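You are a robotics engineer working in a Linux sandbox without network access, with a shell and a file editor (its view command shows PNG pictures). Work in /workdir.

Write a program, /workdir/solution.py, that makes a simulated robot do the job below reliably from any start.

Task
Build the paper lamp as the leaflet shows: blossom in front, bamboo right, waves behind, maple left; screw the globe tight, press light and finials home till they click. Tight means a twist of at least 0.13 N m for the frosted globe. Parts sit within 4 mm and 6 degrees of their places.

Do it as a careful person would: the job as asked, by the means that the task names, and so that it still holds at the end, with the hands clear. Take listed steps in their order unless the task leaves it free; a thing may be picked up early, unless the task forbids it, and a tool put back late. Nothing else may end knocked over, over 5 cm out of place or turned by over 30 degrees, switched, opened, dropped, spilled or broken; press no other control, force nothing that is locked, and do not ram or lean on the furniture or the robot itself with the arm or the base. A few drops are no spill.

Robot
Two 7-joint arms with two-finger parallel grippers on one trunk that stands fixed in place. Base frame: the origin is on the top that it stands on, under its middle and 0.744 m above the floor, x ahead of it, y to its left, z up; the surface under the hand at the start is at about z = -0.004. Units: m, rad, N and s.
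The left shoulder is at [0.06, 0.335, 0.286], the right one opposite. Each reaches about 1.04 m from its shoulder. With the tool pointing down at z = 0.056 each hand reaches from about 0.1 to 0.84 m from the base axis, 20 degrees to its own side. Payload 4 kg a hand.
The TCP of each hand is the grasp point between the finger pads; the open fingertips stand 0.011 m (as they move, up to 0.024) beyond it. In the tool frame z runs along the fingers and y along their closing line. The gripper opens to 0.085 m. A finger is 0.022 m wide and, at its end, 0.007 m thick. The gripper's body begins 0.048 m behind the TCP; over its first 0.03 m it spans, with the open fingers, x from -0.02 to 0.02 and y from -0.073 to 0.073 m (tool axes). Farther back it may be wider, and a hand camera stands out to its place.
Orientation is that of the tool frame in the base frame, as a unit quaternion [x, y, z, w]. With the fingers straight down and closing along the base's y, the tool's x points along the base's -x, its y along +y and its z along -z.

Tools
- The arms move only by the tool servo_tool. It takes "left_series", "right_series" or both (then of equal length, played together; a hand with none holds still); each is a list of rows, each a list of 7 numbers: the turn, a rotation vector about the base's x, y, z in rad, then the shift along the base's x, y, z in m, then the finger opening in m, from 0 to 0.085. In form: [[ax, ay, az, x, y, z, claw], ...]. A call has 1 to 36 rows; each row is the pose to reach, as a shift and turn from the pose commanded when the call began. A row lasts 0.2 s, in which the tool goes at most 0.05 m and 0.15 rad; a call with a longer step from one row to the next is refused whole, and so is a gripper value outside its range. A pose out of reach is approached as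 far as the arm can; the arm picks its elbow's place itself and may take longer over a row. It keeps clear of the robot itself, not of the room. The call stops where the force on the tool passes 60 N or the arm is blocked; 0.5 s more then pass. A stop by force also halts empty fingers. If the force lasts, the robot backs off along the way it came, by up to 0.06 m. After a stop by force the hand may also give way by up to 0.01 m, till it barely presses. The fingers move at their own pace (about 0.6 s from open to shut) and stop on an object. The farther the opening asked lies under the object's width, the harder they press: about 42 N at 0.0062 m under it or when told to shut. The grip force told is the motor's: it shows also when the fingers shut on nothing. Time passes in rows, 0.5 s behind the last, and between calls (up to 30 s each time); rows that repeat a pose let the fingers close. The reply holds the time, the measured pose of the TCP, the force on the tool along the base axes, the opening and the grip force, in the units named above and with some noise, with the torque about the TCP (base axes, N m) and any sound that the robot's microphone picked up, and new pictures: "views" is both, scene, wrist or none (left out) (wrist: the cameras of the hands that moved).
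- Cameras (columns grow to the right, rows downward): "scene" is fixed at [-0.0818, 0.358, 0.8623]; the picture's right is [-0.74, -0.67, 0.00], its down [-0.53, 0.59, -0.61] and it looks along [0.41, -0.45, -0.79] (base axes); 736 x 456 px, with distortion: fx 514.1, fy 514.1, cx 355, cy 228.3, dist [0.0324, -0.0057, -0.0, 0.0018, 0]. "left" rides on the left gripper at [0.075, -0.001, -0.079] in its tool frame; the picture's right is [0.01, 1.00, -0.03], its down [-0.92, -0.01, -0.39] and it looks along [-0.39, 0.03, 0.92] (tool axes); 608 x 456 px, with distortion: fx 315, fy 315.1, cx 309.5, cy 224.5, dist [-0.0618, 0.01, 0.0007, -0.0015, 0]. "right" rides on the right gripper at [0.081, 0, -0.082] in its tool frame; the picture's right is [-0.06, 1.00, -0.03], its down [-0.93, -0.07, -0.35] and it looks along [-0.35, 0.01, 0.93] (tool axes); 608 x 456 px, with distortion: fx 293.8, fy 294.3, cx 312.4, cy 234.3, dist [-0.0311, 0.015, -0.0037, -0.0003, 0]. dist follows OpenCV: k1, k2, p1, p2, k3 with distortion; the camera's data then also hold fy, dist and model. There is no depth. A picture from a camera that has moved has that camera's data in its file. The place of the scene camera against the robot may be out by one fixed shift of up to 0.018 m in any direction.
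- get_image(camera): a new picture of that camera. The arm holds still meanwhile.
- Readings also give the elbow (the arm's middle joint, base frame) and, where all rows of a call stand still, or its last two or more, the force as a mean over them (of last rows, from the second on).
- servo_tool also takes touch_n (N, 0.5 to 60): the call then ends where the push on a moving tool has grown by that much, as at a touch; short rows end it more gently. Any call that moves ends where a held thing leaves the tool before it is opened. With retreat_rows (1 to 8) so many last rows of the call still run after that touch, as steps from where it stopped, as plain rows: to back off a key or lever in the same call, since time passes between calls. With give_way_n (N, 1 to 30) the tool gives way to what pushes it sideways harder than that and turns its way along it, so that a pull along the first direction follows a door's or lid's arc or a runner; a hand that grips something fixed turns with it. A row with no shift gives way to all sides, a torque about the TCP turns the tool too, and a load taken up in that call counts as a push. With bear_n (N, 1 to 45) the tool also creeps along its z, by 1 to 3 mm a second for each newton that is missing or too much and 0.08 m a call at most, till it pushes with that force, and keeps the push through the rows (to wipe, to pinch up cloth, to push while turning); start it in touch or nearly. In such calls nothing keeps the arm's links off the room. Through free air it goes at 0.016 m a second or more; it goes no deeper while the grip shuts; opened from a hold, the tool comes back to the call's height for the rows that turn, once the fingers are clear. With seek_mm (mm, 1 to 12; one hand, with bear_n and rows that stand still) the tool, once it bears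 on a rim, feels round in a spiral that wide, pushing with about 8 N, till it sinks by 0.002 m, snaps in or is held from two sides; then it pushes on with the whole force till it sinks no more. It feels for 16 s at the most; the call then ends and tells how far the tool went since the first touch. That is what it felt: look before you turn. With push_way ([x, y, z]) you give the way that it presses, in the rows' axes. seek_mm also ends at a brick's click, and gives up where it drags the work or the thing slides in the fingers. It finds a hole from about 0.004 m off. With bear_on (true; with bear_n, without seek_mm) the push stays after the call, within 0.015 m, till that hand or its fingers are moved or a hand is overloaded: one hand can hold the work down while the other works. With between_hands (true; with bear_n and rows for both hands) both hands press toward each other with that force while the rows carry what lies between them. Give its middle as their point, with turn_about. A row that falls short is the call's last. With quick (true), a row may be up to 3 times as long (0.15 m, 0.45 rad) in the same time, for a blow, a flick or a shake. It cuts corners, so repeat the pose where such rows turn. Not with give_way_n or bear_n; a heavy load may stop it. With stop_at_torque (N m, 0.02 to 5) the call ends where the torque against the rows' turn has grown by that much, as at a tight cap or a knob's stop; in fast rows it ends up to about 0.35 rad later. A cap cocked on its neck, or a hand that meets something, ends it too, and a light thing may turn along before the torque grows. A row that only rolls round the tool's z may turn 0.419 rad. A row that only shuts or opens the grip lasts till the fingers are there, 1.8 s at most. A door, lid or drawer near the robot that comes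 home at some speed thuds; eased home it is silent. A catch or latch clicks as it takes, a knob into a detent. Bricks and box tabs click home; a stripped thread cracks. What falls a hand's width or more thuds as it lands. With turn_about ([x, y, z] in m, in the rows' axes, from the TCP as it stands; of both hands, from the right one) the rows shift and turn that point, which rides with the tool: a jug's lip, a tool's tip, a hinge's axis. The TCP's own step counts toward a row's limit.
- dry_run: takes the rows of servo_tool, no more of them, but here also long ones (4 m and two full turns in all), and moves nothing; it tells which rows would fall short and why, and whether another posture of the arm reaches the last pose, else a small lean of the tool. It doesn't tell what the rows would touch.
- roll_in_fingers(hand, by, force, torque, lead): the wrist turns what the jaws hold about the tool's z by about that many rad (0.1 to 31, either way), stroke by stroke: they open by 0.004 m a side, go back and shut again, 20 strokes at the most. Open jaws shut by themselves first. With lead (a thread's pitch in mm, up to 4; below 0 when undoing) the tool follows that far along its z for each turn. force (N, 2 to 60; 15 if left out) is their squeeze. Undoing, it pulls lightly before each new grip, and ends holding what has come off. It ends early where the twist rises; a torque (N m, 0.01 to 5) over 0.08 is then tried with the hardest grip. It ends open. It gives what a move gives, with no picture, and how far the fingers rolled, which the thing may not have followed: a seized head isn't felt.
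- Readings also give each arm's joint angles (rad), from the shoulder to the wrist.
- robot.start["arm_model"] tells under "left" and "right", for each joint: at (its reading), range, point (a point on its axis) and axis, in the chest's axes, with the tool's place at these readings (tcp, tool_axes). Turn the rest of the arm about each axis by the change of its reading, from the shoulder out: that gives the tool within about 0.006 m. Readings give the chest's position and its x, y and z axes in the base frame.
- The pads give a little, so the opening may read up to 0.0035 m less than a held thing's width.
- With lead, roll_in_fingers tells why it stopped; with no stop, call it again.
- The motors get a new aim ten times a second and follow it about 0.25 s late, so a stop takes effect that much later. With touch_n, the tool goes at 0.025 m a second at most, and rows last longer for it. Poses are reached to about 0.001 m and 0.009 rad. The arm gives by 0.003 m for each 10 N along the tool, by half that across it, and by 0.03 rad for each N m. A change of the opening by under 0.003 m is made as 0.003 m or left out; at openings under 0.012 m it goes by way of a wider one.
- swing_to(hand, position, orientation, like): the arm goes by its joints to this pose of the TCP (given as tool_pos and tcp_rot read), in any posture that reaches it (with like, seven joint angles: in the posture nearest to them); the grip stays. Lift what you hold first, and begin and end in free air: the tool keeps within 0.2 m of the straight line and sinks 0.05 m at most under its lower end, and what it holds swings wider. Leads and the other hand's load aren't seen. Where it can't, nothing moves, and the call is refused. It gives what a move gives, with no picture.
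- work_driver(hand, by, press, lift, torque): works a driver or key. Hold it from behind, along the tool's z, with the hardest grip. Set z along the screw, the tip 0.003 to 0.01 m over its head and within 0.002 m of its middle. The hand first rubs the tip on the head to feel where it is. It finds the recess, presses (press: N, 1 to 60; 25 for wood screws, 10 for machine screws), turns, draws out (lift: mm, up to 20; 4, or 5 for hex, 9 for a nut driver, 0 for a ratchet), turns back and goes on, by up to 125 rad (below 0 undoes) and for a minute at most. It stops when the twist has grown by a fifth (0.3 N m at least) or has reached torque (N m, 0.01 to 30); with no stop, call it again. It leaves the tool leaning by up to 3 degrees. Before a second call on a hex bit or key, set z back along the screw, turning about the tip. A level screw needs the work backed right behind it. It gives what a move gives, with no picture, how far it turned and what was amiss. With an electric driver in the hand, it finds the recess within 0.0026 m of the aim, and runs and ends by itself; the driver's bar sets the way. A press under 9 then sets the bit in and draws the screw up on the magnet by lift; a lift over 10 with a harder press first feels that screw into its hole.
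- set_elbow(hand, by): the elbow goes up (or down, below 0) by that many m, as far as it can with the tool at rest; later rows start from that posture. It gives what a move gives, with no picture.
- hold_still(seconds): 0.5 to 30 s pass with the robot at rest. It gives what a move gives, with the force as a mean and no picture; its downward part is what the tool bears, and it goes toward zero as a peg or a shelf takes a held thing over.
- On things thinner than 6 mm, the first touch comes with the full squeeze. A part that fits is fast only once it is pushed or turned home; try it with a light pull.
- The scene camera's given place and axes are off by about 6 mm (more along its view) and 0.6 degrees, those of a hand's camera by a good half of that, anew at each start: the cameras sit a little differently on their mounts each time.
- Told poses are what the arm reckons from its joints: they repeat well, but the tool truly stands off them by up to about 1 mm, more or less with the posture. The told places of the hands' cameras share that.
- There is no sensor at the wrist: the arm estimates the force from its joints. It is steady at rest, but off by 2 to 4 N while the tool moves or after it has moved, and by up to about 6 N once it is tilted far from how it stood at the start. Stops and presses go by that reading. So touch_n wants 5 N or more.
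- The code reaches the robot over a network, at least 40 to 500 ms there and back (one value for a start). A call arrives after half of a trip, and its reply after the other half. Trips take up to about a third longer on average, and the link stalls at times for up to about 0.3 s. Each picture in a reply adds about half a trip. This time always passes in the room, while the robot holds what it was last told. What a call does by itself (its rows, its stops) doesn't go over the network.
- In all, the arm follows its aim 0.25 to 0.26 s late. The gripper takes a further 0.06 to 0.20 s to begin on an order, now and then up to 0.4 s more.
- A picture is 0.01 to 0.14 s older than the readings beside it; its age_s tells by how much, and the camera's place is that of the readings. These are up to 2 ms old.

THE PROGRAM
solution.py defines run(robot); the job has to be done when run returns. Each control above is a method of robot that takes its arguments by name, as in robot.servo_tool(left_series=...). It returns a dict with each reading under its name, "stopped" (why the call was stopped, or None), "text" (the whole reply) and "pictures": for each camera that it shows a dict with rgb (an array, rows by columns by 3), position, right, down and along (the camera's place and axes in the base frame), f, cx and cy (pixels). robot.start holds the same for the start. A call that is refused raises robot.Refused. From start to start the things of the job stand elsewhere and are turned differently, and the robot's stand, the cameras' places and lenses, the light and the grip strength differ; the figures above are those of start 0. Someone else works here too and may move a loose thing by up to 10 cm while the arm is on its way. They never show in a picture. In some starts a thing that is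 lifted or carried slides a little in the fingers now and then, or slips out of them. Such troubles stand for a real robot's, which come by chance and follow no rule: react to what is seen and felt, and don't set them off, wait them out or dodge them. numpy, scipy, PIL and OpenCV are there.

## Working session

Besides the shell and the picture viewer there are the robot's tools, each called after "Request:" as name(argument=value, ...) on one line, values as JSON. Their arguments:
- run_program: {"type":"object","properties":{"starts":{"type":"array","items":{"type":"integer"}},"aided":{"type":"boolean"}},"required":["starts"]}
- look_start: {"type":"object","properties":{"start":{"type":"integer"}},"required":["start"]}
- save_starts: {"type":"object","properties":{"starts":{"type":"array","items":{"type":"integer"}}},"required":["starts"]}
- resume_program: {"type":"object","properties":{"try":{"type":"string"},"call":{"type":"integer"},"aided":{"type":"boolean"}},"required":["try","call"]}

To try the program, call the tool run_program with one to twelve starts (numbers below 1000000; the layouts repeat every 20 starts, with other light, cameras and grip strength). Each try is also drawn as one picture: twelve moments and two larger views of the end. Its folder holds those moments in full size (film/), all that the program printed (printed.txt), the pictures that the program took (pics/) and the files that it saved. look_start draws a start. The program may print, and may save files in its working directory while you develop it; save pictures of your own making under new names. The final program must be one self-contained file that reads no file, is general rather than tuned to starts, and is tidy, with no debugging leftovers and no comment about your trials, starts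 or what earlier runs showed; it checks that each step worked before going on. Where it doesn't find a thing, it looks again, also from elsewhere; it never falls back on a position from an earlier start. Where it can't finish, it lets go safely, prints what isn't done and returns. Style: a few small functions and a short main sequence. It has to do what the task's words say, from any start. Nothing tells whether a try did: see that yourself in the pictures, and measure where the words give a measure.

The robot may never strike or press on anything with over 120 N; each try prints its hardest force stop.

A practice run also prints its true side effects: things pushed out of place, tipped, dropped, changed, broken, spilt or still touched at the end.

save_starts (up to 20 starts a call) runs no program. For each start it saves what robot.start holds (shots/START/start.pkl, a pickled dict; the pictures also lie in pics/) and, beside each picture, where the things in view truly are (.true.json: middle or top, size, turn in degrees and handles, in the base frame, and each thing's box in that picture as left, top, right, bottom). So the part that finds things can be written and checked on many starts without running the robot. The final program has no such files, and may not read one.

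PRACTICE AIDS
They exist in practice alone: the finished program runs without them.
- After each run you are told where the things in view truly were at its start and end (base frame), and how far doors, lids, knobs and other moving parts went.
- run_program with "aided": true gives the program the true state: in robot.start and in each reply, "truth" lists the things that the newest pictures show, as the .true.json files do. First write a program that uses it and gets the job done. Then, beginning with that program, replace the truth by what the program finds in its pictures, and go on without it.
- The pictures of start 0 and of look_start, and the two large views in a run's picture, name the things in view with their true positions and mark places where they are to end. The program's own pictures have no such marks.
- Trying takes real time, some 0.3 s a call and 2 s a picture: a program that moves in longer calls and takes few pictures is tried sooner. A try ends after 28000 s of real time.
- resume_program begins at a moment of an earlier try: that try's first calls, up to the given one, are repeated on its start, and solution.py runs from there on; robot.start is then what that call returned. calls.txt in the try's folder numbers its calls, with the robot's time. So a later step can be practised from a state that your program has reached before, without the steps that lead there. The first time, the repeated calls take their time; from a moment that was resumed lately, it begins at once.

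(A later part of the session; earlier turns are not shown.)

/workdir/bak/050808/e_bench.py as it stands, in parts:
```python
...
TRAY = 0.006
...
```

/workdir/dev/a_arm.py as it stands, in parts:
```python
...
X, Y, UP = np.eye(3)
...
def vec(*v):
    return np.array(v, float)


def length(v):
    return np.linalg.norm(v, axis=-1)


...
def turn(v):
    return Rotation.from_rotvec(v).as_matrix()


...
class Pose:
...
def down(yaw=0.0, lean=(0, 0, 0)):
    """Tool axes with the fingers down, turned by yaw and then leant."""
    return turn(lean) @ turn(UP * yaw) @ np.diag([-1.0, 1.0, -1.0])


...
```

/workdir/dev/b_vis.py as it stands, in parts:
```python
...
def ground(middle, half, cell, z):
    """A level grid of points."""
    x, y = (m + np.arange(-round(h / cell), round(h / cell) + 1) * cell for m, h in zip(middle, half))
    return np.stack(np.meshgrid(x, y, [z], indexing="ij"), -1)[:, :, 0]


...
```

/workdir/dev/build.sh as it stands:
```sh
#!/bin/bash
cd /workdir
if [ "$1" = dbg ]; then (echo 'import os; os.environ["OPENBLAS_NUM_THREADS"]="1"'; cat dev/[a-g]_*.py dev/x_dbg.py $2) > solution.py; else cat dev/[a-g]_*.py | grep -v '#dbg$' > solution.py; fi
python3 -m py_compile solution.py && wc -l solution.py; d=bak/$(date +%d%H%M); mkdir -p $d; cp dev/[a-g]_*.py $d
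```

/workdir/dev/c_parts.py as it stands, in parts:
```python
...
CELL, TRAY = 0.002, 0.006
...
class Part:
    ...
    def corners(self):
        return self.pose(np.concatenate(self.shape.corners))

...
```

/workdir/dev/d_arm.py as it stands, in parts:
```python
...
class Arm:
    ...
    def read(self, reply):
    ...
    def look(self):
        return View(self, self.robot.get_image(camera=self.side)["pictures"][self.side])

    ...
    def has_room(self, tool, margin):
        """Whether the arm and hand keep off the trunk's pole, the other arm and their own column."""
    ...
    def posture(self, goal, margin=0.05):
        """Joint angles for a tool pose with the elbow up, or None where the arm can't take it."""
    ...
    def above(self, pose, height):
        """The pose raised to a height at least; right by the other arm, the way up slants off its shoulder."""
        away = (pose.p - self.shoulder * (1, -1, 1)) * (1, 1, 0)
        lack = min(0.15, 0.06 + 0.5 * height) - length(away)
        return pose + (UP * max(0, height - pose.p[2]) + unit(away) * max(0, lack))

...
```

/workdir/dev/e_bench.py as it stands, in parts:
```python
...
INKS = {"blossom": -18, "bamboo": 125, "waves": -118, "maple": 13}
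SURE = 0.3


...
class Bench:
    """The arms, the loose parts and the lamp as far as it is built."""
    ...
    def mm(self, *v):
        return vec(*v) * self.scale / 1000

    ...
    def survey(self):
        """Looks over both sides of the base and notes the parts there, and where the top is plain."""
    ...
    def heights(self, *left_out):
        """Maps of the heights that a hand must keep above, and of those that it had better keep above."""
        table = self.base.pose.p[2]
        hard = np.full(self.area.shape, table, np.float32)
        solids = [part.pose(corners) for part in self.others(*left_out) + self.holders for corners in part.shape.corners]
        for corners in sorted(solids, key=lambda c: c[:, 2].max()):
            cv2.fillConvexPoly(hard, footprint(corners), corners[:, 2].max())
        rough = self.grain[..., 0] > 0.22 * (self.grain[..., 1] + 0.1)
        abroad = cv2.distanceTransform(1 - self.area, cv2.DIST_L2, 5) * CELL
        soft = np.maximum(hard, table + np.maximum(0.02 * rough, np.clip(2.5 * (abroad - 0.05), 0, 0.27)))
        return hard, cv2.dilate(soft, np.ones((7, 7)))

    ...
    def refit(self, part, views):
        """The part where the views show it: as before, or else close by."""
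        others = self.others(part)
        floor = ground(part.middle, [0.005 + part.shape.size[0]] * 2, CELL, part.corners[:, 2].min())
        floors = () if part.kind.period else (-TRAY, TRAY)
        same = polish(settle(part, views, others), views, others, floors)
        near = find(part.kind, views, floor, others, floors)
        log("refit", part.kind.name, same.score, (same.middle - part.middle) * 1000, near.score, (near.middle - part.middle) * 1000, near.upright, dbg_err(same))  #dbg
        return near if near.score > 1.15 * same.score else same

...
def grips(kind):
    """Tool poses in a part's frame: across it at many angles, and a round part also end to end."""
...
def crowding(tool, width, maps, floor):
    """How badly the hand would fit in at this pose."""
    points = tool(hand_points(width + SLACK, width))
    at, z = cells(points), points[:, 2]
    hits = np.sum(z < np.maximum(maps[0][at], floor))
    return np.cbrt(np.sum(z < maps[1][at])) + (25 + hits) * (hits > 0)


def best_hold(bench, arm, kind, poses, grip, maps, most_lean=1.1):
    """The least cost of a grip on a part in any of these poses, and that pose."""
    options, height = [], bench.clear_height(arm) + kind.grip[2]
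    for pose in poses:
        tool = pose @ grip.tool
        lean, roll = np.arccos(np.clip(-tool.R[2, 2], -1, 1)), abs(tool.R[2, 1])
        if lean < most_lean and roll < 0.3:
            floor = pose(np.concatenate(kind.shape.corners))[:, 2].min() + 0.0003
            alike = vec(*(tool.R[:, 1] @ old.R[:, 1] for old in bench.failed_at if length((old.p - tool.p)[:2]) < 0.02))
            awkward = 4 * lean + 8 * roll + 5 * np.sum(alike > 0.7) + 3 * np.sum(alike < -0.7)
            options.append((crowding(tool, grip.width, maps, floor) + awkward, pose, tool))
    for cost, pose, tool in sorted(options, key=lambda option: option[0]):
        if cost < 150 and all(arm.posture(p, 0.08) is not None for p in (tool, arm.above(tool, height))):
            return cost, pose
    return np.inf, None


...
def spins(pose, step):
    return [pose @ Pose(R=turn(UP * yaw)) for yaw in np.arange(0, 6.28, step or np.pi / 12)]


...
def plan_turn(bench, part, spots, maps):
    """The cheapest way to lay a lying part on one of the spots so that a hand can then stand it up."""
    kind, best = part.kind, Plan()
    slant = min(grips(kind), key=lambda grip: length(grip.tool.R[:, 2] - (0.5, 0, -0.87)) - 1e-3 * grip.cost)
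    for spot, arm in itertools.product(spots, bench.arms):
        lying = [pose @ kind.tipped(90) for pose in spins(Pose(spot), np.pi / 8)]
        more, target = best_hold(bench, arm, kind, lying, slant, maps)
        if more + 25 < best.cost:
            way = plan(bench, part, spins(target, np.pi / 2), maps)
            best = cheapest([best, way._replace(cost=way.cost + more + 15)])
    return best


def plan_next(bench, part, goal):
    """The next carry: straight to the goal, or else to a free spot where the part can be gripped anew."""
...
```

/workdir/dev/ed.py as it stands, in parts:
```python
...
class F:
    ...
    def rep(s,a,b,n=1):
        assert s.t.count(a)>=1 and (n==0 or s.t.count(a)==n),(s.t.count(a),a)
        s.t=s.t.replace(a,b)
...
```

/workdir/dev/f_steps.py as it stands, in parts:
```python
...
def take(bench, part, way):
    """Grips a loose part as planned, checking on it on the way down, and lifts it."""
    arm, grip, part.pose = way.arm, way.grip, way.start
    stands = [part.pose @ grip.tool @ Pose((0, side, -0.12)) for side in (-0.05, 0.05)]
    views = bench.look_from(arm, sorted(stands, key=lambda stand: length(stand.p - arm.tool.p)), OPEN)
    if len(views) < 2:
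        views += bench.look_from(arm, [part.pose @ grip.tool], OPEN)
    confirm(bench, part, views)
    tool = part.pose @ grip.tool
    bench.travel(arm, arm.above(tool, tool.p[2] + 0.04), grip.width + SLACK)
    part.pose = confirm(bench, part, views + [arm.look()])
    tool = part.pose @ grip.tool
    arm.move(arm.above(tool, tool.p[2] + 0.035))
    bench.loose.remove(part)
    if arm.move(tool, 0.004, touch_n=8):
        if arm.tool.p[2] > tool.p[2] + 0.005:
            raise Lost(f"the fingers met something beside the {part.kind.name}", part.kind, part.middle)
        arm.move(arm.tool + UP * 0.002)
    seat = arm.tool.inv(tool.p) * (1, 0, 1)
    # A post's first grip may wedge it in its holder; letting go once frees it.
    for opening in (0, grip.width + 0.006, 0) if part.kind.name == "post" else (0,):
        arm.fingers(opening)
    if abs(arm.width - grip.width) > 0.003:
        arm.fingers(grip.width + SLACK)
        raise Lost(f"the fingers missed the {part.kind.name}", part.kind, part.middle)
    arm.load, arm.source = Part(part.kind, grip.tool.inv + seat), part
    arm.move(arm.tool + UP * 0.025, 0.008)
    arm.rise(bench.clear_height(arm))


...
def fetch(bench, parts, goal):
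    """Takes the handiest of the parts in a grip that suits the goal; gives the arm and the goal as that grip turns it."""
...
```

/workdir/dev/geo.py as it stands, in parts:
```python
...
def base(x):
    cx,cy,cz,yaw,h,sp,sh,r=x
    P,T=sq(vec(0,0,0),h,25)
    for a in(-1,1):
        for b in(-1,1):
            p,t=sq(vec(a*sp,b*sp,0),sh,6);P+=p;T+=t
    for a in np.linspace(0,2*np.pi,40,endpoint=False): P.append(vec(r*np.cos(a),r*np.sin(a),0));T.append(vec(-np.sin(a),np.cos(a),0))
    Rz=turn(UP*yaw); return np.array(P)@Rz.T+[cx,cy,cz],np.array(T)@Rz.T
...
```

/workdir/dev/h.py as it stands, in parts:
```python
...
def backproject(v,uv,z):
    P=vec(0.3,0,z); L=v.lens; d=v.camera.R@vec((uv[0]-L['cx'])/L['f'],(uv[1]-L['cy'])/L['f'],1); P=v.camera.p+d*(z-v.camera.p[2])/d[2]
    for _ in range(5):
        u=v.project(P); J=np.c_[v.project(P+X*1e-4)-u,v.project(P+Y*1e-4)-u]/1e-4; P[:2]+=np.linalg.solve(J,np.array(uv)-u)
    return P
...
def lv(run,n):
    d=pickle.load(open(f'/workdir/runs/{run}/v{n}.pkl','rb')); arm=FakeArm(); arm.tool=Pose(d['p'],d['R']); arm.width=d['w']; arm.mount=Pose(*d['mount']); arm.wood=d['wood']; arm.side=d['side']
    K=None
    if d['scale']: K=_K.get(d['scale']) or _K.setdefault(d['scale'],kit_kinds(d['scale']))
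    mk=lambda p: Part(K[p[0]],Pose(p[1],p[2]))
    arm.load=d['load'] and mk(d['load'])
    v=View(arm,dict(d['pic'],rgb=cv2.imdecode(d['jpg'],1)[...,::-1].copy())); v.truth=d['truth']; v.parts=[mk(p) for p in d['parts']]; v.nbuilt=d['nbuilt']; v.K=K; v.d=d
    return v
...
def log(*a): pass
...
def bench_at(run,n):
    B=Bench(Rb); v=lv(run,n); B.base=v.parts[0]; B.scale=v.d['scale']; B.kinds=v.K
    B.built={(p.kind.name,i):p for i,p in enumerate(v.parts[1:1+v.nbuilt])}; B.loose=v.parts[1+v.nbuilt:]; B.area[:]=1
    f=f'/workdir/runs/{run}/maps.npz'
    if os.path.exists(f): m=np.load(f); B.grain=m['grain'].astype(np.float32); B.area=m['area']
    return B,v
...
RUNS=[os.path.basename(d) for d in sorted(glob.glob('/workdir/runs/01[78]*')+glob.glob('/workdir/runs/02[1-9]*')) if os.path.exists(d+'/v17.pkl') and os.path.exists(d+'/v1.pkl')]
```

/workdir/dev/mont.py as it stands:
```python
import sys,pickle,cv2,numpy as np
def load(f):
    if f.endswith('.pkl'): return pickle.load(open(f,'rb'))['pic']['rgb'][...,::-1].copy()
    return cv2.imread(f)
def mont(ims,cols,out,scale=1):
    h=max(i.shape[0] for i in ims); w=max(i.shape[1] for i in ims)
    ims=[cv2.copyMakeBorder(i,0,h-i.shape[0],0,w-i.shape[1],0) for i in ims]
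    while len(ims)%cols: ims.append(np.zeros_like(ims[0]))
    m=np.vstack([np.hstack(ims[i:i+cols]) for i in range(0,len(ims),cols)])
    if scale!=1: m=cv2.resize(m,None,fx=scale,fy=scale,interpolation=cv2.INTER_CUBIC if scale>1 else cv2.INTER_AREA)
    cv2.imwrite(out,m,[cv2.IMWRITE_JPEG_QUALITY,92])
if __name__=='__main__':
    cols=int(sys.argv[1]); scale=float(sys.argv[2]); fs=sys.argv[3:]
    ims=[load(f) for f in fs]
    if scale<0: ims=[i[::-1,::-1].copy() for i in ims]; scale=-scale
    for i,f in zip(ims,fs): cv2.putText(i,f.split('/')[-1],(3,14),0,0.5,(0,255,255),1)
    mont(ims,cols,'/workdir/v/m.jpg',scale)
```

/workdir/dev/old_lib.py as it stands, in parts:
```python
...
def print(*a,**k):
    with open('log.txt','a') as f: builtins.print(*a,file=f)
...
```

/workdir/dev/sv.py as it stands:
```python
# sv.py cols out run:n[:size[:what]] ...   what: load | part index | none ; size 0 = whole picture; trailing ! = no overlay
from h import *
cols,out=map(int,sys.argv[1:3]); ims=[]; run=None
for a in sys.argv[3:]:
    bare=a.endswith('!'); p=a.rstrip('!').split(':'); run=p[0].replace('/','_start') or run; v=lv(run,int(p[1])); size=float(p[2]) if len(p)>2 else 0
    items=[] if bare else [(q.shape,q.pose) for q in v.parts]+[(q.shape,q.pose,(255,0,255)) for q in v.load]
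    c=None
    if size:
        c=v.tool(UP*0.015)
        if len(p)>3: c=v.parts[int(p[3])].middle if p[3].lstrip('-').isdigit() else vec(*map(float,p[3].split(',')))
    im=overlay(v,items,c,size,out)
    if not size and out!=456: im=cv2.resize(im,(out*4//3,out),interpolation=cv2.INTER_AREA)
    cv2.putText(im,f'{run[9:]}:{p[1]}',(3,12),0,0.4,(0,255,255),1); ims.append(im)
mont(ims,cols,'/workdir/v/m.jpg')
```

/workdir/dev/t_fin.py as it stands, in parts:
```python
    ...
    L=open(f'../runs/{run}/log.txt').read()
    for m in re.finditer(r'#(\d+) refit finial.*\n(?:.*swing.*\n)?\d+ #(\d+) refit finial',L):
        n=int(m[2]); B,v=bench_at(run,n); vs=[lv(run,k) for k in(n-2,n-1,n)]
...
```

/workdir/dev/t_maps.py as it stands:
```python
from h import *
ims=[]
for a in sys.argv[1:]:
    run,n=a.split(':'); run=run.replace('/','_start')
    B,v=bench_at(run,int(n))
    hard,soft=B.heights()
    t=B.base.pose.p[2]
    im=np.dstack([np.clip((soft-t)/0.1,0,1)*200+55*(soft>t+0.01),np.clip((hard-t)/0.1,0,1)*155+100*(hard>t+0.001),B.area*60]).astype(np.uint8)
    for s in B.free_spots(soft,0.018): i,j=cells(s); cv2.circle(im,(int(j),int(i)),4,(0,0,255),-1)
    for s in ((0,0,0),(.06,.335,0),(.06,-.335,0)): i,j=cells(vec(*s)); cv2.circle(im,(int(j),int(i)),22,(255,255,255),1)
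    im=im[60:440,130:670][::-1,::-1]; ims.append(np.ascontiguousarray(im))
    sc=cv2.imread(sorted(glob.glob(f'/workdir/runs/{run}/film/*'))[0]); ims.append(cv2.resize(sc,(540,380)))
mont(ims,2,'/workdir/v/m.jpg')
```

```bash
cd /workdir/dev; python3 sv.py 3 400 025/319:168:0.12:0.086,0.274,0.005 025/319:169:0.12:0.086,0.274,0.005 025/319:169 025/306:183:0.14:0.46,0.165,0.013 025/306:184:0.14:0.46,0.165,0.013 025/306:199:0.14:0.46,0.165,0.013
```

```text
(no output)
```

View /workdir/v/m.jpg

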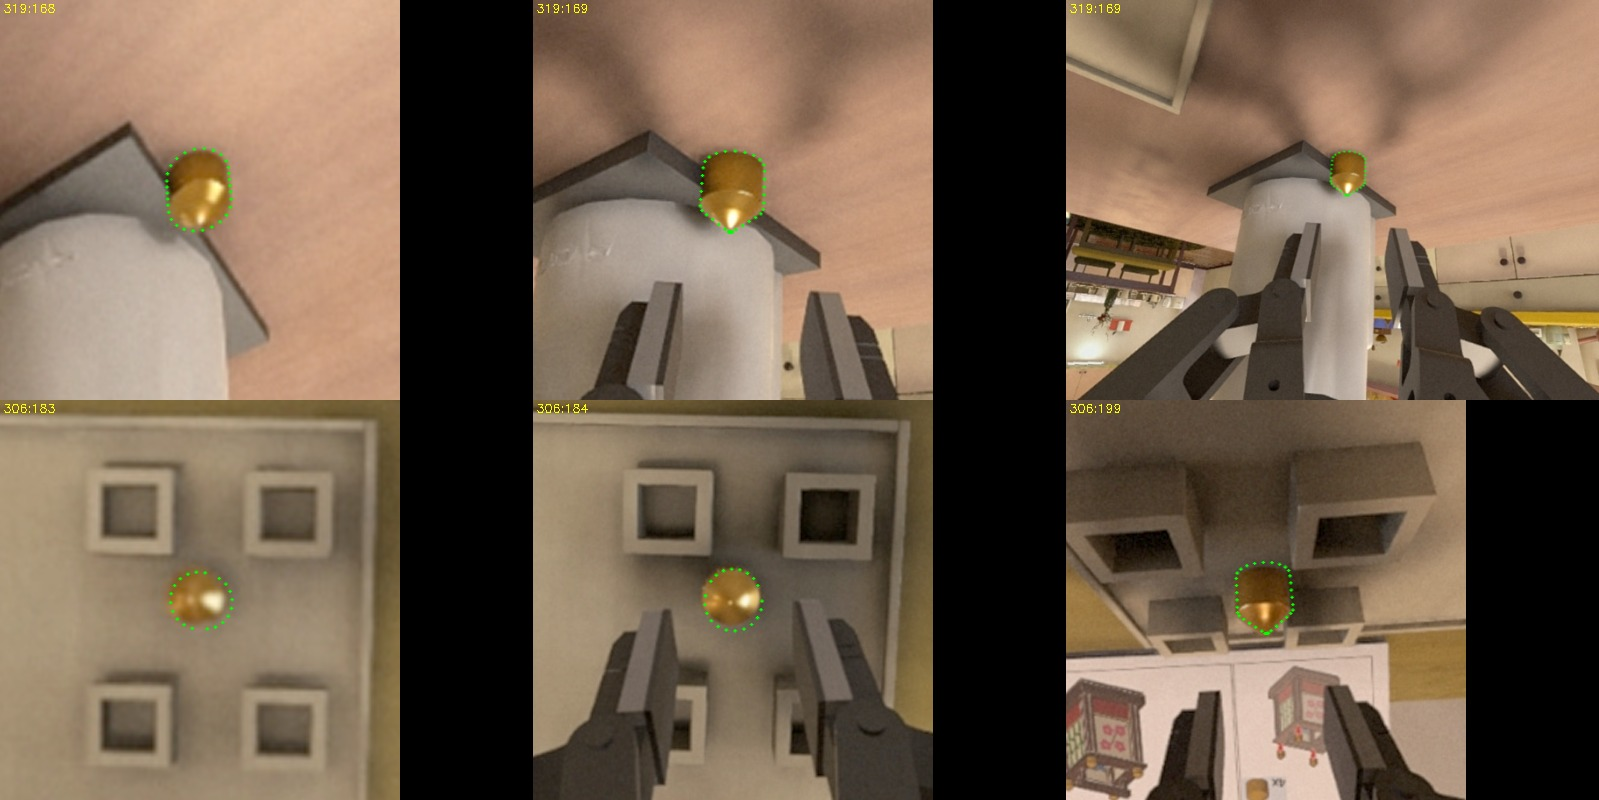

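```bash
cd /workdir/dev; cat > t_tmp.py <<'E'
from h import *
v=lv('025_start319',169); print('table',v.parts[0].pose.p)
for z in (0,-0.002):
  print(z,[backproject(v,((x-1066)*456/400,y*456/400),z)*1000 for x,y in ((1303,148),(1208,194),(1395,214))])
print([backproject(v,((x-1066)*456/400,y*456/400),v.parts[0].pose.p[2])*1000 for x,y in ((1303,141),(1208,190),(1395,210))])
import re
for run in RUNS:
    if run<'021': continue
    L=open(f'/workdir/runs/{run}/log.txt').read().split('\n'); out=[]
    n=next(n for n in range(10,20) if any(p.kind.name=='post' for p in lv(run,n).parts)); v=lv(run,n); t=v.parts[0].pose.p[2]
    o=' '.join(f"{p.kind.name[0]}{(p.corners[:,2].min()-t)*1000:.0f}{'' if p.upright else 'L'}" for p in v.parts if p.kind.name in('finial','light','globe'))
    zs=[]
    for l in L:
        m=re.match(r'\d+ #(\d+) refit finial',l)
        if m and 'refit' in L[L.index(l)-1]:
            w=lv(run,int(m[1])); d=[float(x) for x in re.findall(r'\[(.*?)\]',l)[0].split()]
            p=min((p for p in w.parts if p.kind.name=='finial'),key=lambda p:length(p.middle-w.tool.p)); zs.append(f"{(p.corners[:,2].min()-t)*1000+d[2]:.0f}")
    print(run[9:],f'{t*1000:.0f}',o,'|',*zs)
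E
OPENBLAS_NUM_THREADS=1 python3 t_tmp.py
```

```text
table [ 0.29 -0.03 -0.01]
0 [array([115.77, 280.48,   0.  ]), array([114.69, 381.48,   0.  ]), array([ 13.97, 282.82,   0.  ])]
-0.002 [array([113.83, 282.73,  -2.  ]), array([112.73, 386.34,  -2.  ]), array([  9.41, 285.14,  -2.  ])]
[array([114.5 , 282.69,  -5.92]), array([112.7 , 388.39,  -5.92]), array([  8.23, 285.68,  -5.92])]
206 -5 g6L l6L f5 f6 f6 f6 | 5 6 6 4 0
208 -6 g6L l6 f6 |
209 -9 g6L l6 f6 f5 f6 f6 |
211 -3 g6L l6L f5 f6 f6 f1 |
212 -8 g6 l6 f5 f5 f5 f0 | 5 -0 5 6 5
213 -2 g6L l6L f5 f5 f4 f-1 | 5 5
214 -7 g6L l6 f5 f-0 f5 f6 | 1 6 6
215 -8 g6L l6L f6 f5 f5 f6 | 5 5 6 6 6
216 -3 g7 l6L f6 f-0 f6 f6 | 5 6 -1 5
217 -3 g6L l6L f5 f5 f5 f-0 | 4 5 -1
218 -1 g6L l6L f5 f5 f5 f-1 | 6 -2 5
219 -5 g5L l5L f7 f4 f4 f-1 |
211 -2 g6L l6 f5 f6 f5 f0 | 4 3 -2 4 -2
300 -4 g6 l6 f10 f6 f6 f6 | 7 5 10 6 5 5 9 6
301 -6 g6L l5 f5 f-1 f5 f6 | 4 -1 4 5 0
302 -5 g6L l6L f5 f5 f5 f3L | 5 4 4 -0 5
303 -0 g6L l7L f6 f6 f6 f6 |
304 -3 g7L l6 f6 f6 f6 f7 | 5 4 6 4
305 -5 g7L l6 f6 f6 f6 f1 |
307 -5 g6 l6L f5 f5 f-1 f5 | 6 6 5 6 5 5
308 -8 g7L l6 f6 f6 f6 f6 |
309 -9 g6L l5 f5 f6 f5 f5 | 4 6 5 5
310 -1 g7 l7L f6 f6 f6 f6 |
319 -6 g5L l5L f4 f4 f-1 f-4 | -2 5 5
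300 -3 g6 l6 f10 f6 f6 f5 | 8 5 5 4 5
302 -4 g6L l6L f5 f5 f5 f4 | 5 4 9
303 -0 g7L l7L f6 f6 f6 f6 | 6 6 6
307 -4 g6 l6L f5 f5 f5 f-1 | 5 4 5 -2
308 -7 g6L l6 f6 f6 f6 f6 | 4 6 4 5 5
310 -1 g7 l7L f6 f6 f6 f6 | 6 5 6
311 -3 g6L l5 f5 f5 f-1 f4 | 5 4 -1
312 -7 g6 l5 f5 f5 f5 f0 | 4 4 4 -1
313 -2 g6L l6L f5 f5 f5 f-0 | 5 6 -2
314 -8 g6L l6 f6 f5 f-0 f6 | 6 -1 -0
315 -8 g6L l6L f5 f5 f5 f5 | 5 6 6 5
319 -7 g6L l6L f5 f5 f-1 f-0 | -1 5 5
302 -4 g6L l6L f-0L f5 f5 f5 | 5 4 5 -1 -0 -4
306 -5 g7L l6L f6 f6 f6 f8L | 5 6 5 12 6 6 -0 -1 -0
316 -3 g7 l7L f6 f6 f6 f-0 | 6 6 -2 6
317 -3 g6L l6L f5 f5 f-0 f5 | 5 4 5 -1
318 -1 g6L l6L f5 f5 f5 f-1 | -1 5 5
319 -6 g6L l6L f5 f5 f0 f-0 | -1 4 5 -0 -1 0
401 -6 g6L l5 f5 f5 f5 f-1 | 4 4 -1 5
404 -4 g6L l6 f5 f5 f5 f5 | 5 5 7 6
405 -4 g6L l6 f0 f5 f6 f6 | -1 5 5 5
407 -4 g5 l5L f5 f5 f4 f-2 |
409 -9 g6L l5 f5 f5 f5 f6 |
422 -4 g6L l6L f5 f5 f5 f1L | 5 5 5
```

```bash
cd /workdir/dev; cat > t_tmp.py <<'E'
from h import *
B,v=bench_at('025_start422',181); vs=[lv('025_start422',n) for n in (180,181)]
p=B.loose[0]; print(B.base.pose.p,[q.kind.name for q in B.loose]); s=B.refit(p,vs); p.pose=s.pose; print(p.middle,p.pose.R[:,2],p.corners[:,2].min())
kind=p.kind; pose=p.pose; pose = pose @ Pose(R=turn(UP * np.arctan2(pose.R[2, 1], pose.R[2, 0]))); maps=B.heights(p)
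for arm in B.arms:
  for g in grips(kind):
    c,st=best_hold(B,arm,kind,spins(pose,0),g,maps)
    if st: t=st@g.tool; print(arm.side,g.tool.R[:,2],round(g.cost,1),round(c,1),t.R[:,2],t.R[:,1])
E
OPENBLAS_NUM_THREADS=1 python3 t_tmp.py; python3 sv.py 3 400 025/422:180:0.08:0.142,0.207,0.003! 025/422:181:0.08:0.142,0.207,0.003! 025/422:15
```

```text
[ 0.26 -0.1  -0.  ] ['finial']
[0.14 0.21 0.  ] [ 0.12  0.64 -0.75] -0.0059816714571814065
```

View /workdir/v/m.jpg

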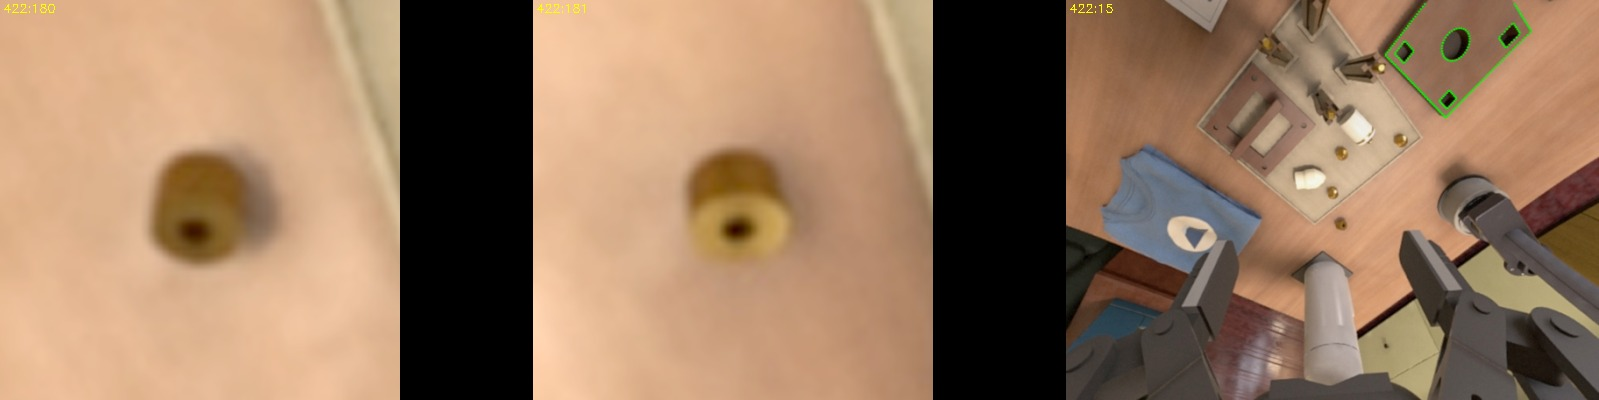

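```bash
cd /workdir/dev; cat > t_tmp.py <<'E'
from h import *
B,v=bench_at('025_start422',181); arm=B.arms[1]; print(arm.model['range'])
P=vec(.142,.208,.012)
for lean in (0,0.2,0.4):
  print(lean)
  for m in (0.08,):
    print(''.join('#' if arm.posture(Pose(P,down(y,vec(1,.6,0)/1.17*lean)),m) is not None else 'r' if not arm.has_room(Pose(P,down(y,vec(1,.6,0)/1.17*lean)),m/8) else '.' for y in np.radians(np.arange(0,360,5))))
    print(''.join('#' if arm.posture(arm.above(Pose(P,down(y,vec(1,.6,0)/1.17*lean)),0.26),m) is not None else '.' for y in np.radians(np.arange(0,360,5))))
E
OPENBLAS_NUM_THREADS=1 python3 t_tmp.py
```

```text
[[-3.05  3.05]
 [-2.2   2.2 ]
 [-3.05  3.05]
 [ 0.03  2.53]
 [-3.05  3.05]
 [-2.04  2.04]
 [-3.05  3.05]]
0
rrrrrrrrrrrrrrrrrrrrrrrrrrrrrrrrrrrrrrrrrrrrrrrrrrrrrrrrrrrrrrrrrrrrrrrr
........................................................................
0.2
###########....####################################rrrrrrrrrrrrrrrrrrrrr
.................##################.....................................
0.4
###....#################################################################
######.........##########################.........####..............####
```

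```bash
cd /workdir/dev; cat ed.py; python3 - <<'E'
from ed import F
with F('d_arm.py') as f:
    f.rep("lack = min(0.15, 0.06 + 0.5 * height)","lack = min(0.17, 0.06 + 0.5 * height)")
with F('e_bench.py') as f:
    f.rep("roll < 0.3:","roll < 0.35:")
    f.rep("""        floor = ground(part.middle, [0.005 + part.shape.size[0]] * 2, CELL, part.corners[:, 2].min())
        floors = () if part.kind.period else (-TRAY, TRAY)
""","""        floor = ground(part.middle, [0.005 + part.shape.size[0]] * 2, CELL, part.corners[:, 2].min())
        steps = self.base.pose.p[2] + vec(0, TRAY) - part.corners[:, 2].min()
        floors = () if part.kind.period else steps[np.abs(steps) > TRAY / 2]
""")
    f.rep("""        hard = np.full(self.area.shape, table, np.float32)
""","""        hard = np.full(self.area.shape, table, np.float32)
        for arm in self.arms:
            hard[np.abs(self.grid - arm.shoulder)[..., :2].max(-1) < FOOT_PLATE] = table + 0.008
""")
    f.rep("SURE = 0.3\n","SURE, FOOT_PLATE = 0.3, 0.055\n")
E
cat > t_tmp.py <<'E'
from h import *
def show(B,p):
  maps=B.heights(p); goal=B.base.pose@Pose(B.mm(50,50,175))
  for i in range(5):
    t=time.time(); w=plan_next(B,p,goal)
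    if not w.arm: print('none'); return
    a,b=w.start@w.grip.tool,w.end@w.grip.tool
    print(round(w.cost,1),w.arm.side,w.grip.tool.R[:,2],round(w.grip.cost,1),'from z',a.R[:,2],'y',a.R[:,1],'to',w.end.p,b.R[:,2],round(crowding(a,w.grip.width,maps,-1),1),round(crowding(b,w.grip.width,maps,-1),1),f'{time.time()-t:.0f}s'); p.pose=w.end
    if np.allclose(w.end.p,goal.p): break
if __name__=='__main__':
  B,v=bench_at('025_start422',181); vs=[lv('025_start422',n) for n in (180,181)]
  p=B.loose[0]; s=B.refit(p,vs); show(B,p); p.pose=s.pose; print(p.middle,p.pose.R[:,2],p.corners[:,2].min()); show(B,p)
  B,v=bench_at('025_start319',168); print(); show(B,B.loose[0])
E
cp t_tmp.py t_chain.py; OPENBLAS_NUM_THREADS=1 python3 t_tmp.py
```

```text
import re
class F:
    def __init__(s,f): s.f='/workdir/dev/'+f; s.t=open(s.f).read()
    def __enter__(s): return s
    def __exit__(s,e,*a):
        if not e: open(s.f,'w').write(s.t.rstrip('\n')+'\n')
    def rep(s,a,b,n=1):
        assert s.t.count(a)>=1 and (n==0 or s.t.count(a)==n),(s.t.count(a),a)
        s.t=s.t.replace(a,b)
    def fn(s,name,new):
        m=re.search(r'^( *)def '+name+r'\(.*\n(?:\1 +.*\n|\n)*',s.t+'\n',re.M); assert m,name
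        tail=re.search(r'\n*\Z',m.group(0)).group(0)
        s.t=s.t[:m.start()]+(new.strip('\n')+tail if new else '')+s.t[m.end():]
77.3 right [-0.99  0.   -0.13] 0.0 from z [ 0.06  0.12 -0.99] y [-0.9   0.43  0.  ] to [ 0.42 -0.09  0.01] [-0.    0.13 -0.99] 7.6 0.0 5s
19.2 right [-0.71  0.   -0.71] 2.5 from z [ 0.    0.71 -0.71] y [-1.  0.  0.] to [ 0.46 -0.13  0.  ] [ 0.27  0.65 -0.71] 3.4 0.0 1s
7.4 right [ 0.  0. -1.] 0.0 from z [ 0.  0. -1.] y [ 0.92 -0.38  0.  ] to [ 0.3  -0.05  0.16] [ 0.  0. -1.] 0.0 5.3 1s
[0.14 0.21 0.  ] [ 0.12  0.64 -0.75] -0.0059816714571814065
84.3 right [-0.71  0.    0.71] 2.5 from z [-0.19 -0.02 -0.98] y [ 0.91 -0.37 -0.17] to [ 0.42 -0.09  0.01] [-0.   -0.71 -0.71] 7.8 0.0 8s
19.2 right [-0.71  0.   -0.71] 2.5 from z [ 0.    0.71 -0.71] y [-1.  0.  0.] to [ 0.46 -0.13  0.  ] [ 0.27  0.65 -0.71] 3.4 0.0 1s
7.4 right [ 0.  0. -1.] 0.0 from z [ 0.  0. -1.] y [ 0.92 -0.38  0.  ] to [ 0.3  -0.05  0.16] [ 0.  0. -1.] 0.0 5.3 1s

50.4 right [ 0.61  0.   -0.79] 2.5 from z [-0.22  0.57 -0.79] y [-0.93 -0.36 -0.  ] to [0.12 0.19 0.  ] [-0.56 -0.23 -0.79] 34.9 0.0 2s
8.8 right [ 0.13  0.   -0.99] 0.0 from z [-0.08  0.1  -0.99] y [-0.79 -0.61  0.  ] to [0.33 0.03 0.16] [-0.12 -0.06 -0.99] 0.0 5.3 1s
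```

```bash
cd /workdir/dev; python3 - <<'E'
from ed import F
with F('e_bench.py') as f:
    f.rep("= table + 0.008\n","= 0.001\n")
    f.rep("(0.5, 0, -0.87)","(0.7, 0, -0.7)")
with F('f_steps.py') as f:
    f.rep("""    if abs(arm.width - grip.width) > 0.003:
""","""    log("  grip", float(arm.width), (arm.tool.p - tool.p) * 1000, arm.force)  #dbg
    if abs(arm.width - grip.width) > 0.003:
        arm.look()  #dbg
""")
E
cat > /tmp/x1.py <<'E'
def _run(robot):
    bench = Bench(robot); bench.survey()
    part = min((p for p in bench.loose if p.kind.name == "finial"), key=lambda p: length(p.middle - bench.arms[0].shoulder))
    goal = bench.base.pose @ Pose(bench.mm(50, -50, 175))
    for i in range(2):
        try:
            fetch(bench, [part], goal); break
        except Lost as e:
            log("MISHAP", e); break
        except Mishap as e: log("MISHAP", e)
E
./build.sh dbg /tmp/x1.py
```

```text
1575 solution.py
```

Request:
run_program(starts=[319,422], aided=true)

```text
start 319: the program ran to its end; ended at 194 s after 76 calls; force stops 0; side effects: none; picture: runs/026_start319/film.png
truly, at the start (base frame, m): lamp base middle [0.29, -0.029, 0.007], turned -80.0 degrees; grooved post middle [0.432, 0.203, 0.08], turned 105.0 degrees; grooved post middle [0.445, 0.153, 0.08], turned 105.0 degrees; grooved post middle [0.337, 0.187, 0.08], turned 106.0 degrees; grooved post middle [0.377, 0.135, 0.08], turned 105.0 degrees; lacquered slat middle [0.308, -0.333, 0.014], turned 97.0 degrees; blossom panel middle [0.425, -0.318, 0.047], turned -83.0 degrees; lacquered slat middle [0.274, -0.21, 0.014], turned 90.0 degrees; bamboo panel middle [0.503, -0.308, 0.047], turned 97.0 degrees; lacquered slat middle [0.34, -0.318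, 0.014], turned 107.0 degrees; wave panel middle [0.489, -0.192, 0.047], turned -83.0 degrees; lacquered slat middle [0.344, -0.211, 0.014], turned 97.0 degrees; maple panel middle [0.409, -0.202, 0.047], turned -83.0 degrees; top frame middle [0.373, 0.285, 0.021], turned 105.0 degrees; battery light middle [0.27, 0.23, 0.016], turned 158.0 degrees; frosted globe middle [0.281, 0.154, 0.015], turned 166.0 degrees
truly, at the end (base frame, m): lamp base middle [0.29, -0.029, 0.007], turned -80.0 degrees; grooved post middle [0.432, 0.203, 0.08], turned 105.0 degrees; grooved post middle [0.445, 0.153, 0.08], turned 105.0 degrees; grooved post middle [0.337, 0.187, 0.08], turned 106.0 degrees; grooved post middle [0.377, 0.135, 0.08], turned 105.0 degrees; lacquered slat middle [0.308, -0.333, 0.014], turned 97.0 degrees; blossom panel middle [0.425, -0.318, 0.047], turned -83.0 degrees; lacquered slat middle [0.274, -0.21, 0.014], turned 90.0 degrees; bamboo panel middle [0.503, -0.308, 0.047], turned 97.0 degrees; wave panel middle [0.489, -0.192, 0.047], turned -83.0 degrees; lacquered slat middle [0.344, -0.211, 0.014], turned 97.0 degrees; maple panel middle [0.409, -0.202, 0.047], turned -83.0 degrees; top frame middle [0.373, 0.285, 0.021], turned 105.0 degrees; battery light middle [0.27, 0.23, 0.016], turned 158.0 degrees; frosted globe middle [0.281, 0.154, 0.015], turned 166.0 degrees; brass finial middle [0.438, 0.033, 0.004], turned 141.0 degrees

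start 422: the program crashed; ended at 191 s after 68 calls; force stops 1, the hardest at 60 N; side effects: none; picture: runs/026_start422/film.png
truly, at the start (base frame, m): lamp base middle [0.259, -0.101, 0.009], turned -83.0 degrees; grooved post middle [0.408, 0.069, 0.083], turned 88.0 degrees; grooved post middle [0.407, 0.017, 0.083], turned 88.0 degrees; grooved post middle [0.337, 0.071, 0.083], turned 88.0 degrees; grooved post middle [0.335, 0.019, 0.083], turned 88.0 degrees; lacquered slat middle [0.277, -0.381, 0.016], turned 96.0 degrees; blossom panel middle [0.379, -0.376, 0.049], turned -82.0 degrees; lacquered slat middle [0.228, -0.268, 0.016], turned 97.0 degrees; bamboo panel middle [0.363, -0.259, 0.049], turned -82.0 degrees; lacquered slat middle [0.313, -0.385, 0.016], turned 98.0 degrees; wave panel middle [0.46, -0.365, 0.049], turned -82.0 degrees; lacquered slat middle [0.269, -0.273, 0.016], turned 116.0 degrees; maple panel middle [0.442, -0.249, 0.049], turned 98.0 degrees; top frame middle [0.374, 0.165, 0.023], turned -90.0 degrees; battery light middle [0.263, 0.062, 0.018], turned 106.0 degrees; frosted globe middle [0.258, 0.171, 0.017], turned -130.0 degrees
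truly, at the end (base frame, m): lamp base middle [0.259, -0.101, 0.009], turned -83.0 degrees; grooved post middle [0.408, 0.069, 0.083], turned 88.0 degrees; grooved post middle [0.407, 0.017, 0.083], turned 88.0 degrees; grooved post middle [0.337, 0.071, 0.083], turned 88.0 degrees; grooved post middle [0.335, 0.019, 0.083], turned 88.0 degrees; lacquered slat middle [0.277, -0.381, 0.016], turned 96.0 degrees; blossom panel middle [0.379, -0.376, 0.049], turned -82.0 degrees; lacquered slat middle [0.228, -0.268, 0.016], turned 97.0 degrees; bamboo panel middle [0.363, -0.259, 0.049], turned -82.0 degrees; lacquered slat middle [0.313, -0.385, 0.016], turned 98.0 degrees; wave panel middle [0.46, -0.365, 0.049], turned -82.0 degrees; lacquered slat middle [0.269, -0.273, 0.016], turned 116.0 degrees; maple panel middle [0.442, -0.249, 0.049], turned 98.0 degrees; top frame middle [0.374, 0.165, 0.023], turned -90.0 degrees; battery light middle [0.263, 0.062, 0.018], turned 106.0 degrees; frosted globe middle [0.258, 0.171, 0.017], turned -130.0 degrees
Traceback (most recent call last):
  File "solution.py", line 1565, in run
    def run(robot): _run(Counting(robot))
                    ~~~~^^^^^^^^^^^^^^^^^
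  File "solution.py", line 1572, in _run
    fetch(bench, [part], goal); break
    ~~~~~^^^^^^^^^^^^^^^^^^^^^
  File "solution.py", line 1215, in fetch
    take(bench, part, way)
    ~~~~^^^^^^^^^^^^^^^^^^
  File "solution.py", line 1165, in take
    confirm(bench, part, views)
    ~~~~~~~^^^^^^^^^^^^^^^^^^^^
  File "solution.py", line 1150, in confirm
    bench.loose.remove(part)
    ~~~~~~~~~~~~~~~~~~^^^^^^
ValueError: list.remove(x): x not in list
```

```bash
cd /workdir/dev; for s in 319 422; do ./lg 026/$s | sed -n '/notice finial/,$p'; done
```

```text
87 #16 notice finial [.249 .178 .009] True .500 -
87 #16 notice finial [.213 .202 .009] True .517 -
87 #16 notice finial [.163 .070 .004] True .539 -
87 #16 notice finial [.087 .274 .005] True .454 -
87 #16 PLAN finial [.087 .274 .005] 23.313 right [.6 .0 -.8] 2.520 -> [.440 -.028 -.000]
123 #18 refit finial .584 [-.577 -.405 .204] .652 [1.6 -4.1 -3.0] False -
126 #18 swing [.9 .2 -.4 1.9 -.5 .5 -2.1] [1.2 .2 .0 1.9 -.7 .6 -1.9]
130 #19 refit finial .469 [-.510 -.449 .351] .585 [1.5 -4.6 -2.5] False -
130 #19 MISHAP the finial lies differently
130 #19 PLAN finial [.088 .270 .002] 40.249 right [-.9 .0 -.5] 2.520 -> [.442 .036 .009]
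145 #21 refit finial .496 [-.5 1.2 -1.3] .507 [-2.3 5.5 .7] True -
148 #22 refit finial .473 [-.4 1.2 -1.1] .460 [-.3 1.3 -1.2] False -
155 #22   grip .018 [-.050 .649 .654] [-.1 1.2 1.1]
169 #23   load finial [-.5 .0 -.9] -
174 #23    > r [.423 .028 .022] F [-1.6 .7 2.7] TOUCH
180 #23 PLAN finial [.433 .032 .001] 20.406 left [-1.0 .0 -.0] .000 -> [.442 .036 .009]
194 #25 refit finial .227 [4.1 1.3 -.8] .492 [5.1 1.0 2.5] True -
194 #25 MISHAP the finial lies differently
103 #16 notice finial [.251 .107 .012] True .574 -
103 #16 notice finial [.198 .024 .011] True .539 -
103 #16 notice finial [.208 .167 .011] True .515 -
103 #16 notice finial [.143 .208 .003] False .443 -
103 #16 PLAN finial [.143 .208 .003] 85.593 right [-.7 .0 .7] 2.520 -> [.468 -.130 .011]
144 #18 refit finial .479 [-.077 .355 -.103] .496 [-.046 .432 .120] False -
147 #19 refit finial .480 [-.400 .333 .050] .472 [-.297 .400 .209] False -
152 #19   grip .018 [-.031 .266 .559] [1.3 1.8 .4]
157 #19 swing [1.1 .6 -.2 1.1 -.2 1.5 -.2] [.2 .9 .0 1.0 -.4 1.9 2.5]
168 #19    > r [.476 -.132 .085] F [1.5 1.7 -.3] the right wrist leant on something, up to 6 N|stops so far: 1, the hardest at 60 N|STOP the force on the tool passed its limit at 60 N (the r
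168 #19 MISHAP the right hand did not get where it should
168 #19 PLAN finial [.143 .208 .003] 87.029 right [-.8 .0 .6] 2.520 -> [.404 -.098 .011]
178 #19    > r [.476 -.132 .245] F [.6 1.1 -.8] the right wrist leant on something, up to 5 N|stops so far: 1, the hardest at 60 N
179 #19    > r [.476 -.132 .295] F [.6 2.6 .2] heard: thud|stops so far: 1, the hardest at 60 N
179 #19 swing [.1 .9 -.2 .9 -.4 2.0 2.4] [1.0 .8 .0 .7 -.3 1.8 -.0]
187 #19    > r [.241 .191 .295] F [.7 1.6 -.3] stops so far: 1, the hardest at 60 N
189 #19    > r [.242 .190 .244] F [1.2 .6 .2] stops so far: 1, the hardest at 60 N
190 #20    > r [.187 .217 .244] F [.9 .3 -.1] stops so far: 1, the hardest at 60 N
190 #21 refit finial .029 [-.6 -2.8 -.0] .000 [28.7 -17.6 .7] False -
```

```bash
cd /workdir/dev; grep -m1 "passed its limit" ../runs/026_start422/log.txt | cut -c1-400; ls ../runs/026_start422/film; cat t_fin.py; python3 t_maps.py 026/422:19; cp ../v/m.jpg ../v/a.jpg; python3 mont.py 2 1 ../runs/026_start422/film/*09*.png ../runs/026_start422/film/*10*.png
```

```text
168 #19    > r [0.476 -0.132 0.085] F [1.5 1.7 -0.3] the right wrist leant on something, up to 6 N|stops so far: 1, the hardest at 60 N|stopped in row 7 (right hand): the force on the tool passed its limit at 60 N (the readings are from after the stop); the commanded pose is now the measured one
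00_0s.png
01_24s.png
02_39s.png
03_46s.png
04_62s.png
05_74s.png
06_89s.png
07_103s.png
08_143s.png
09_151s.png
10_178s.png
11_191s.png
from h import *
import re
cv2.setNumThreads(1)
out=[]
for run in [r for r in RUNS if r[:3]>='021'][int(sys.argv[1])::2]:
    L=open(f'../runs/{run}/log.txt').read()
    for m in re.finditer(r'#(\d+) refit finial.*\n(?:.*swing.*\n)?\d+ #(\d+) refit finial',L):
        n=int(m[2]); B,v=bench_at(run,n); vs=[lv(run,k) for k in(n-2,n-1,n)]
        p=min((p for p in B.loose if p.kind.name=='finial'),key=lambda p:length(p.middle-v.tool.p)); o=B.others(p); K=p.kind; rs=K.rests()
        floor=p.middle*(1,1,0)+UP*min(p.corners[:,2].min(),B.base.pose.p[2]+TRAY)
        row=[]
        for V in (vs[:2],vs):
            S=[settle(Part(K,r+floor),V,o).score for r in rs[::2]]; row+=[S[0],max(S[1:9])/S[0],max(S[9:])/S[0]]
        out.append((max(row[1:3]+row[4:]),run[:3]+run[9:],n,np.array(row)))
print(len(out))
for o in sorted(out,key=lambda o:-o[0])[:5]: print(*o[1:])
```

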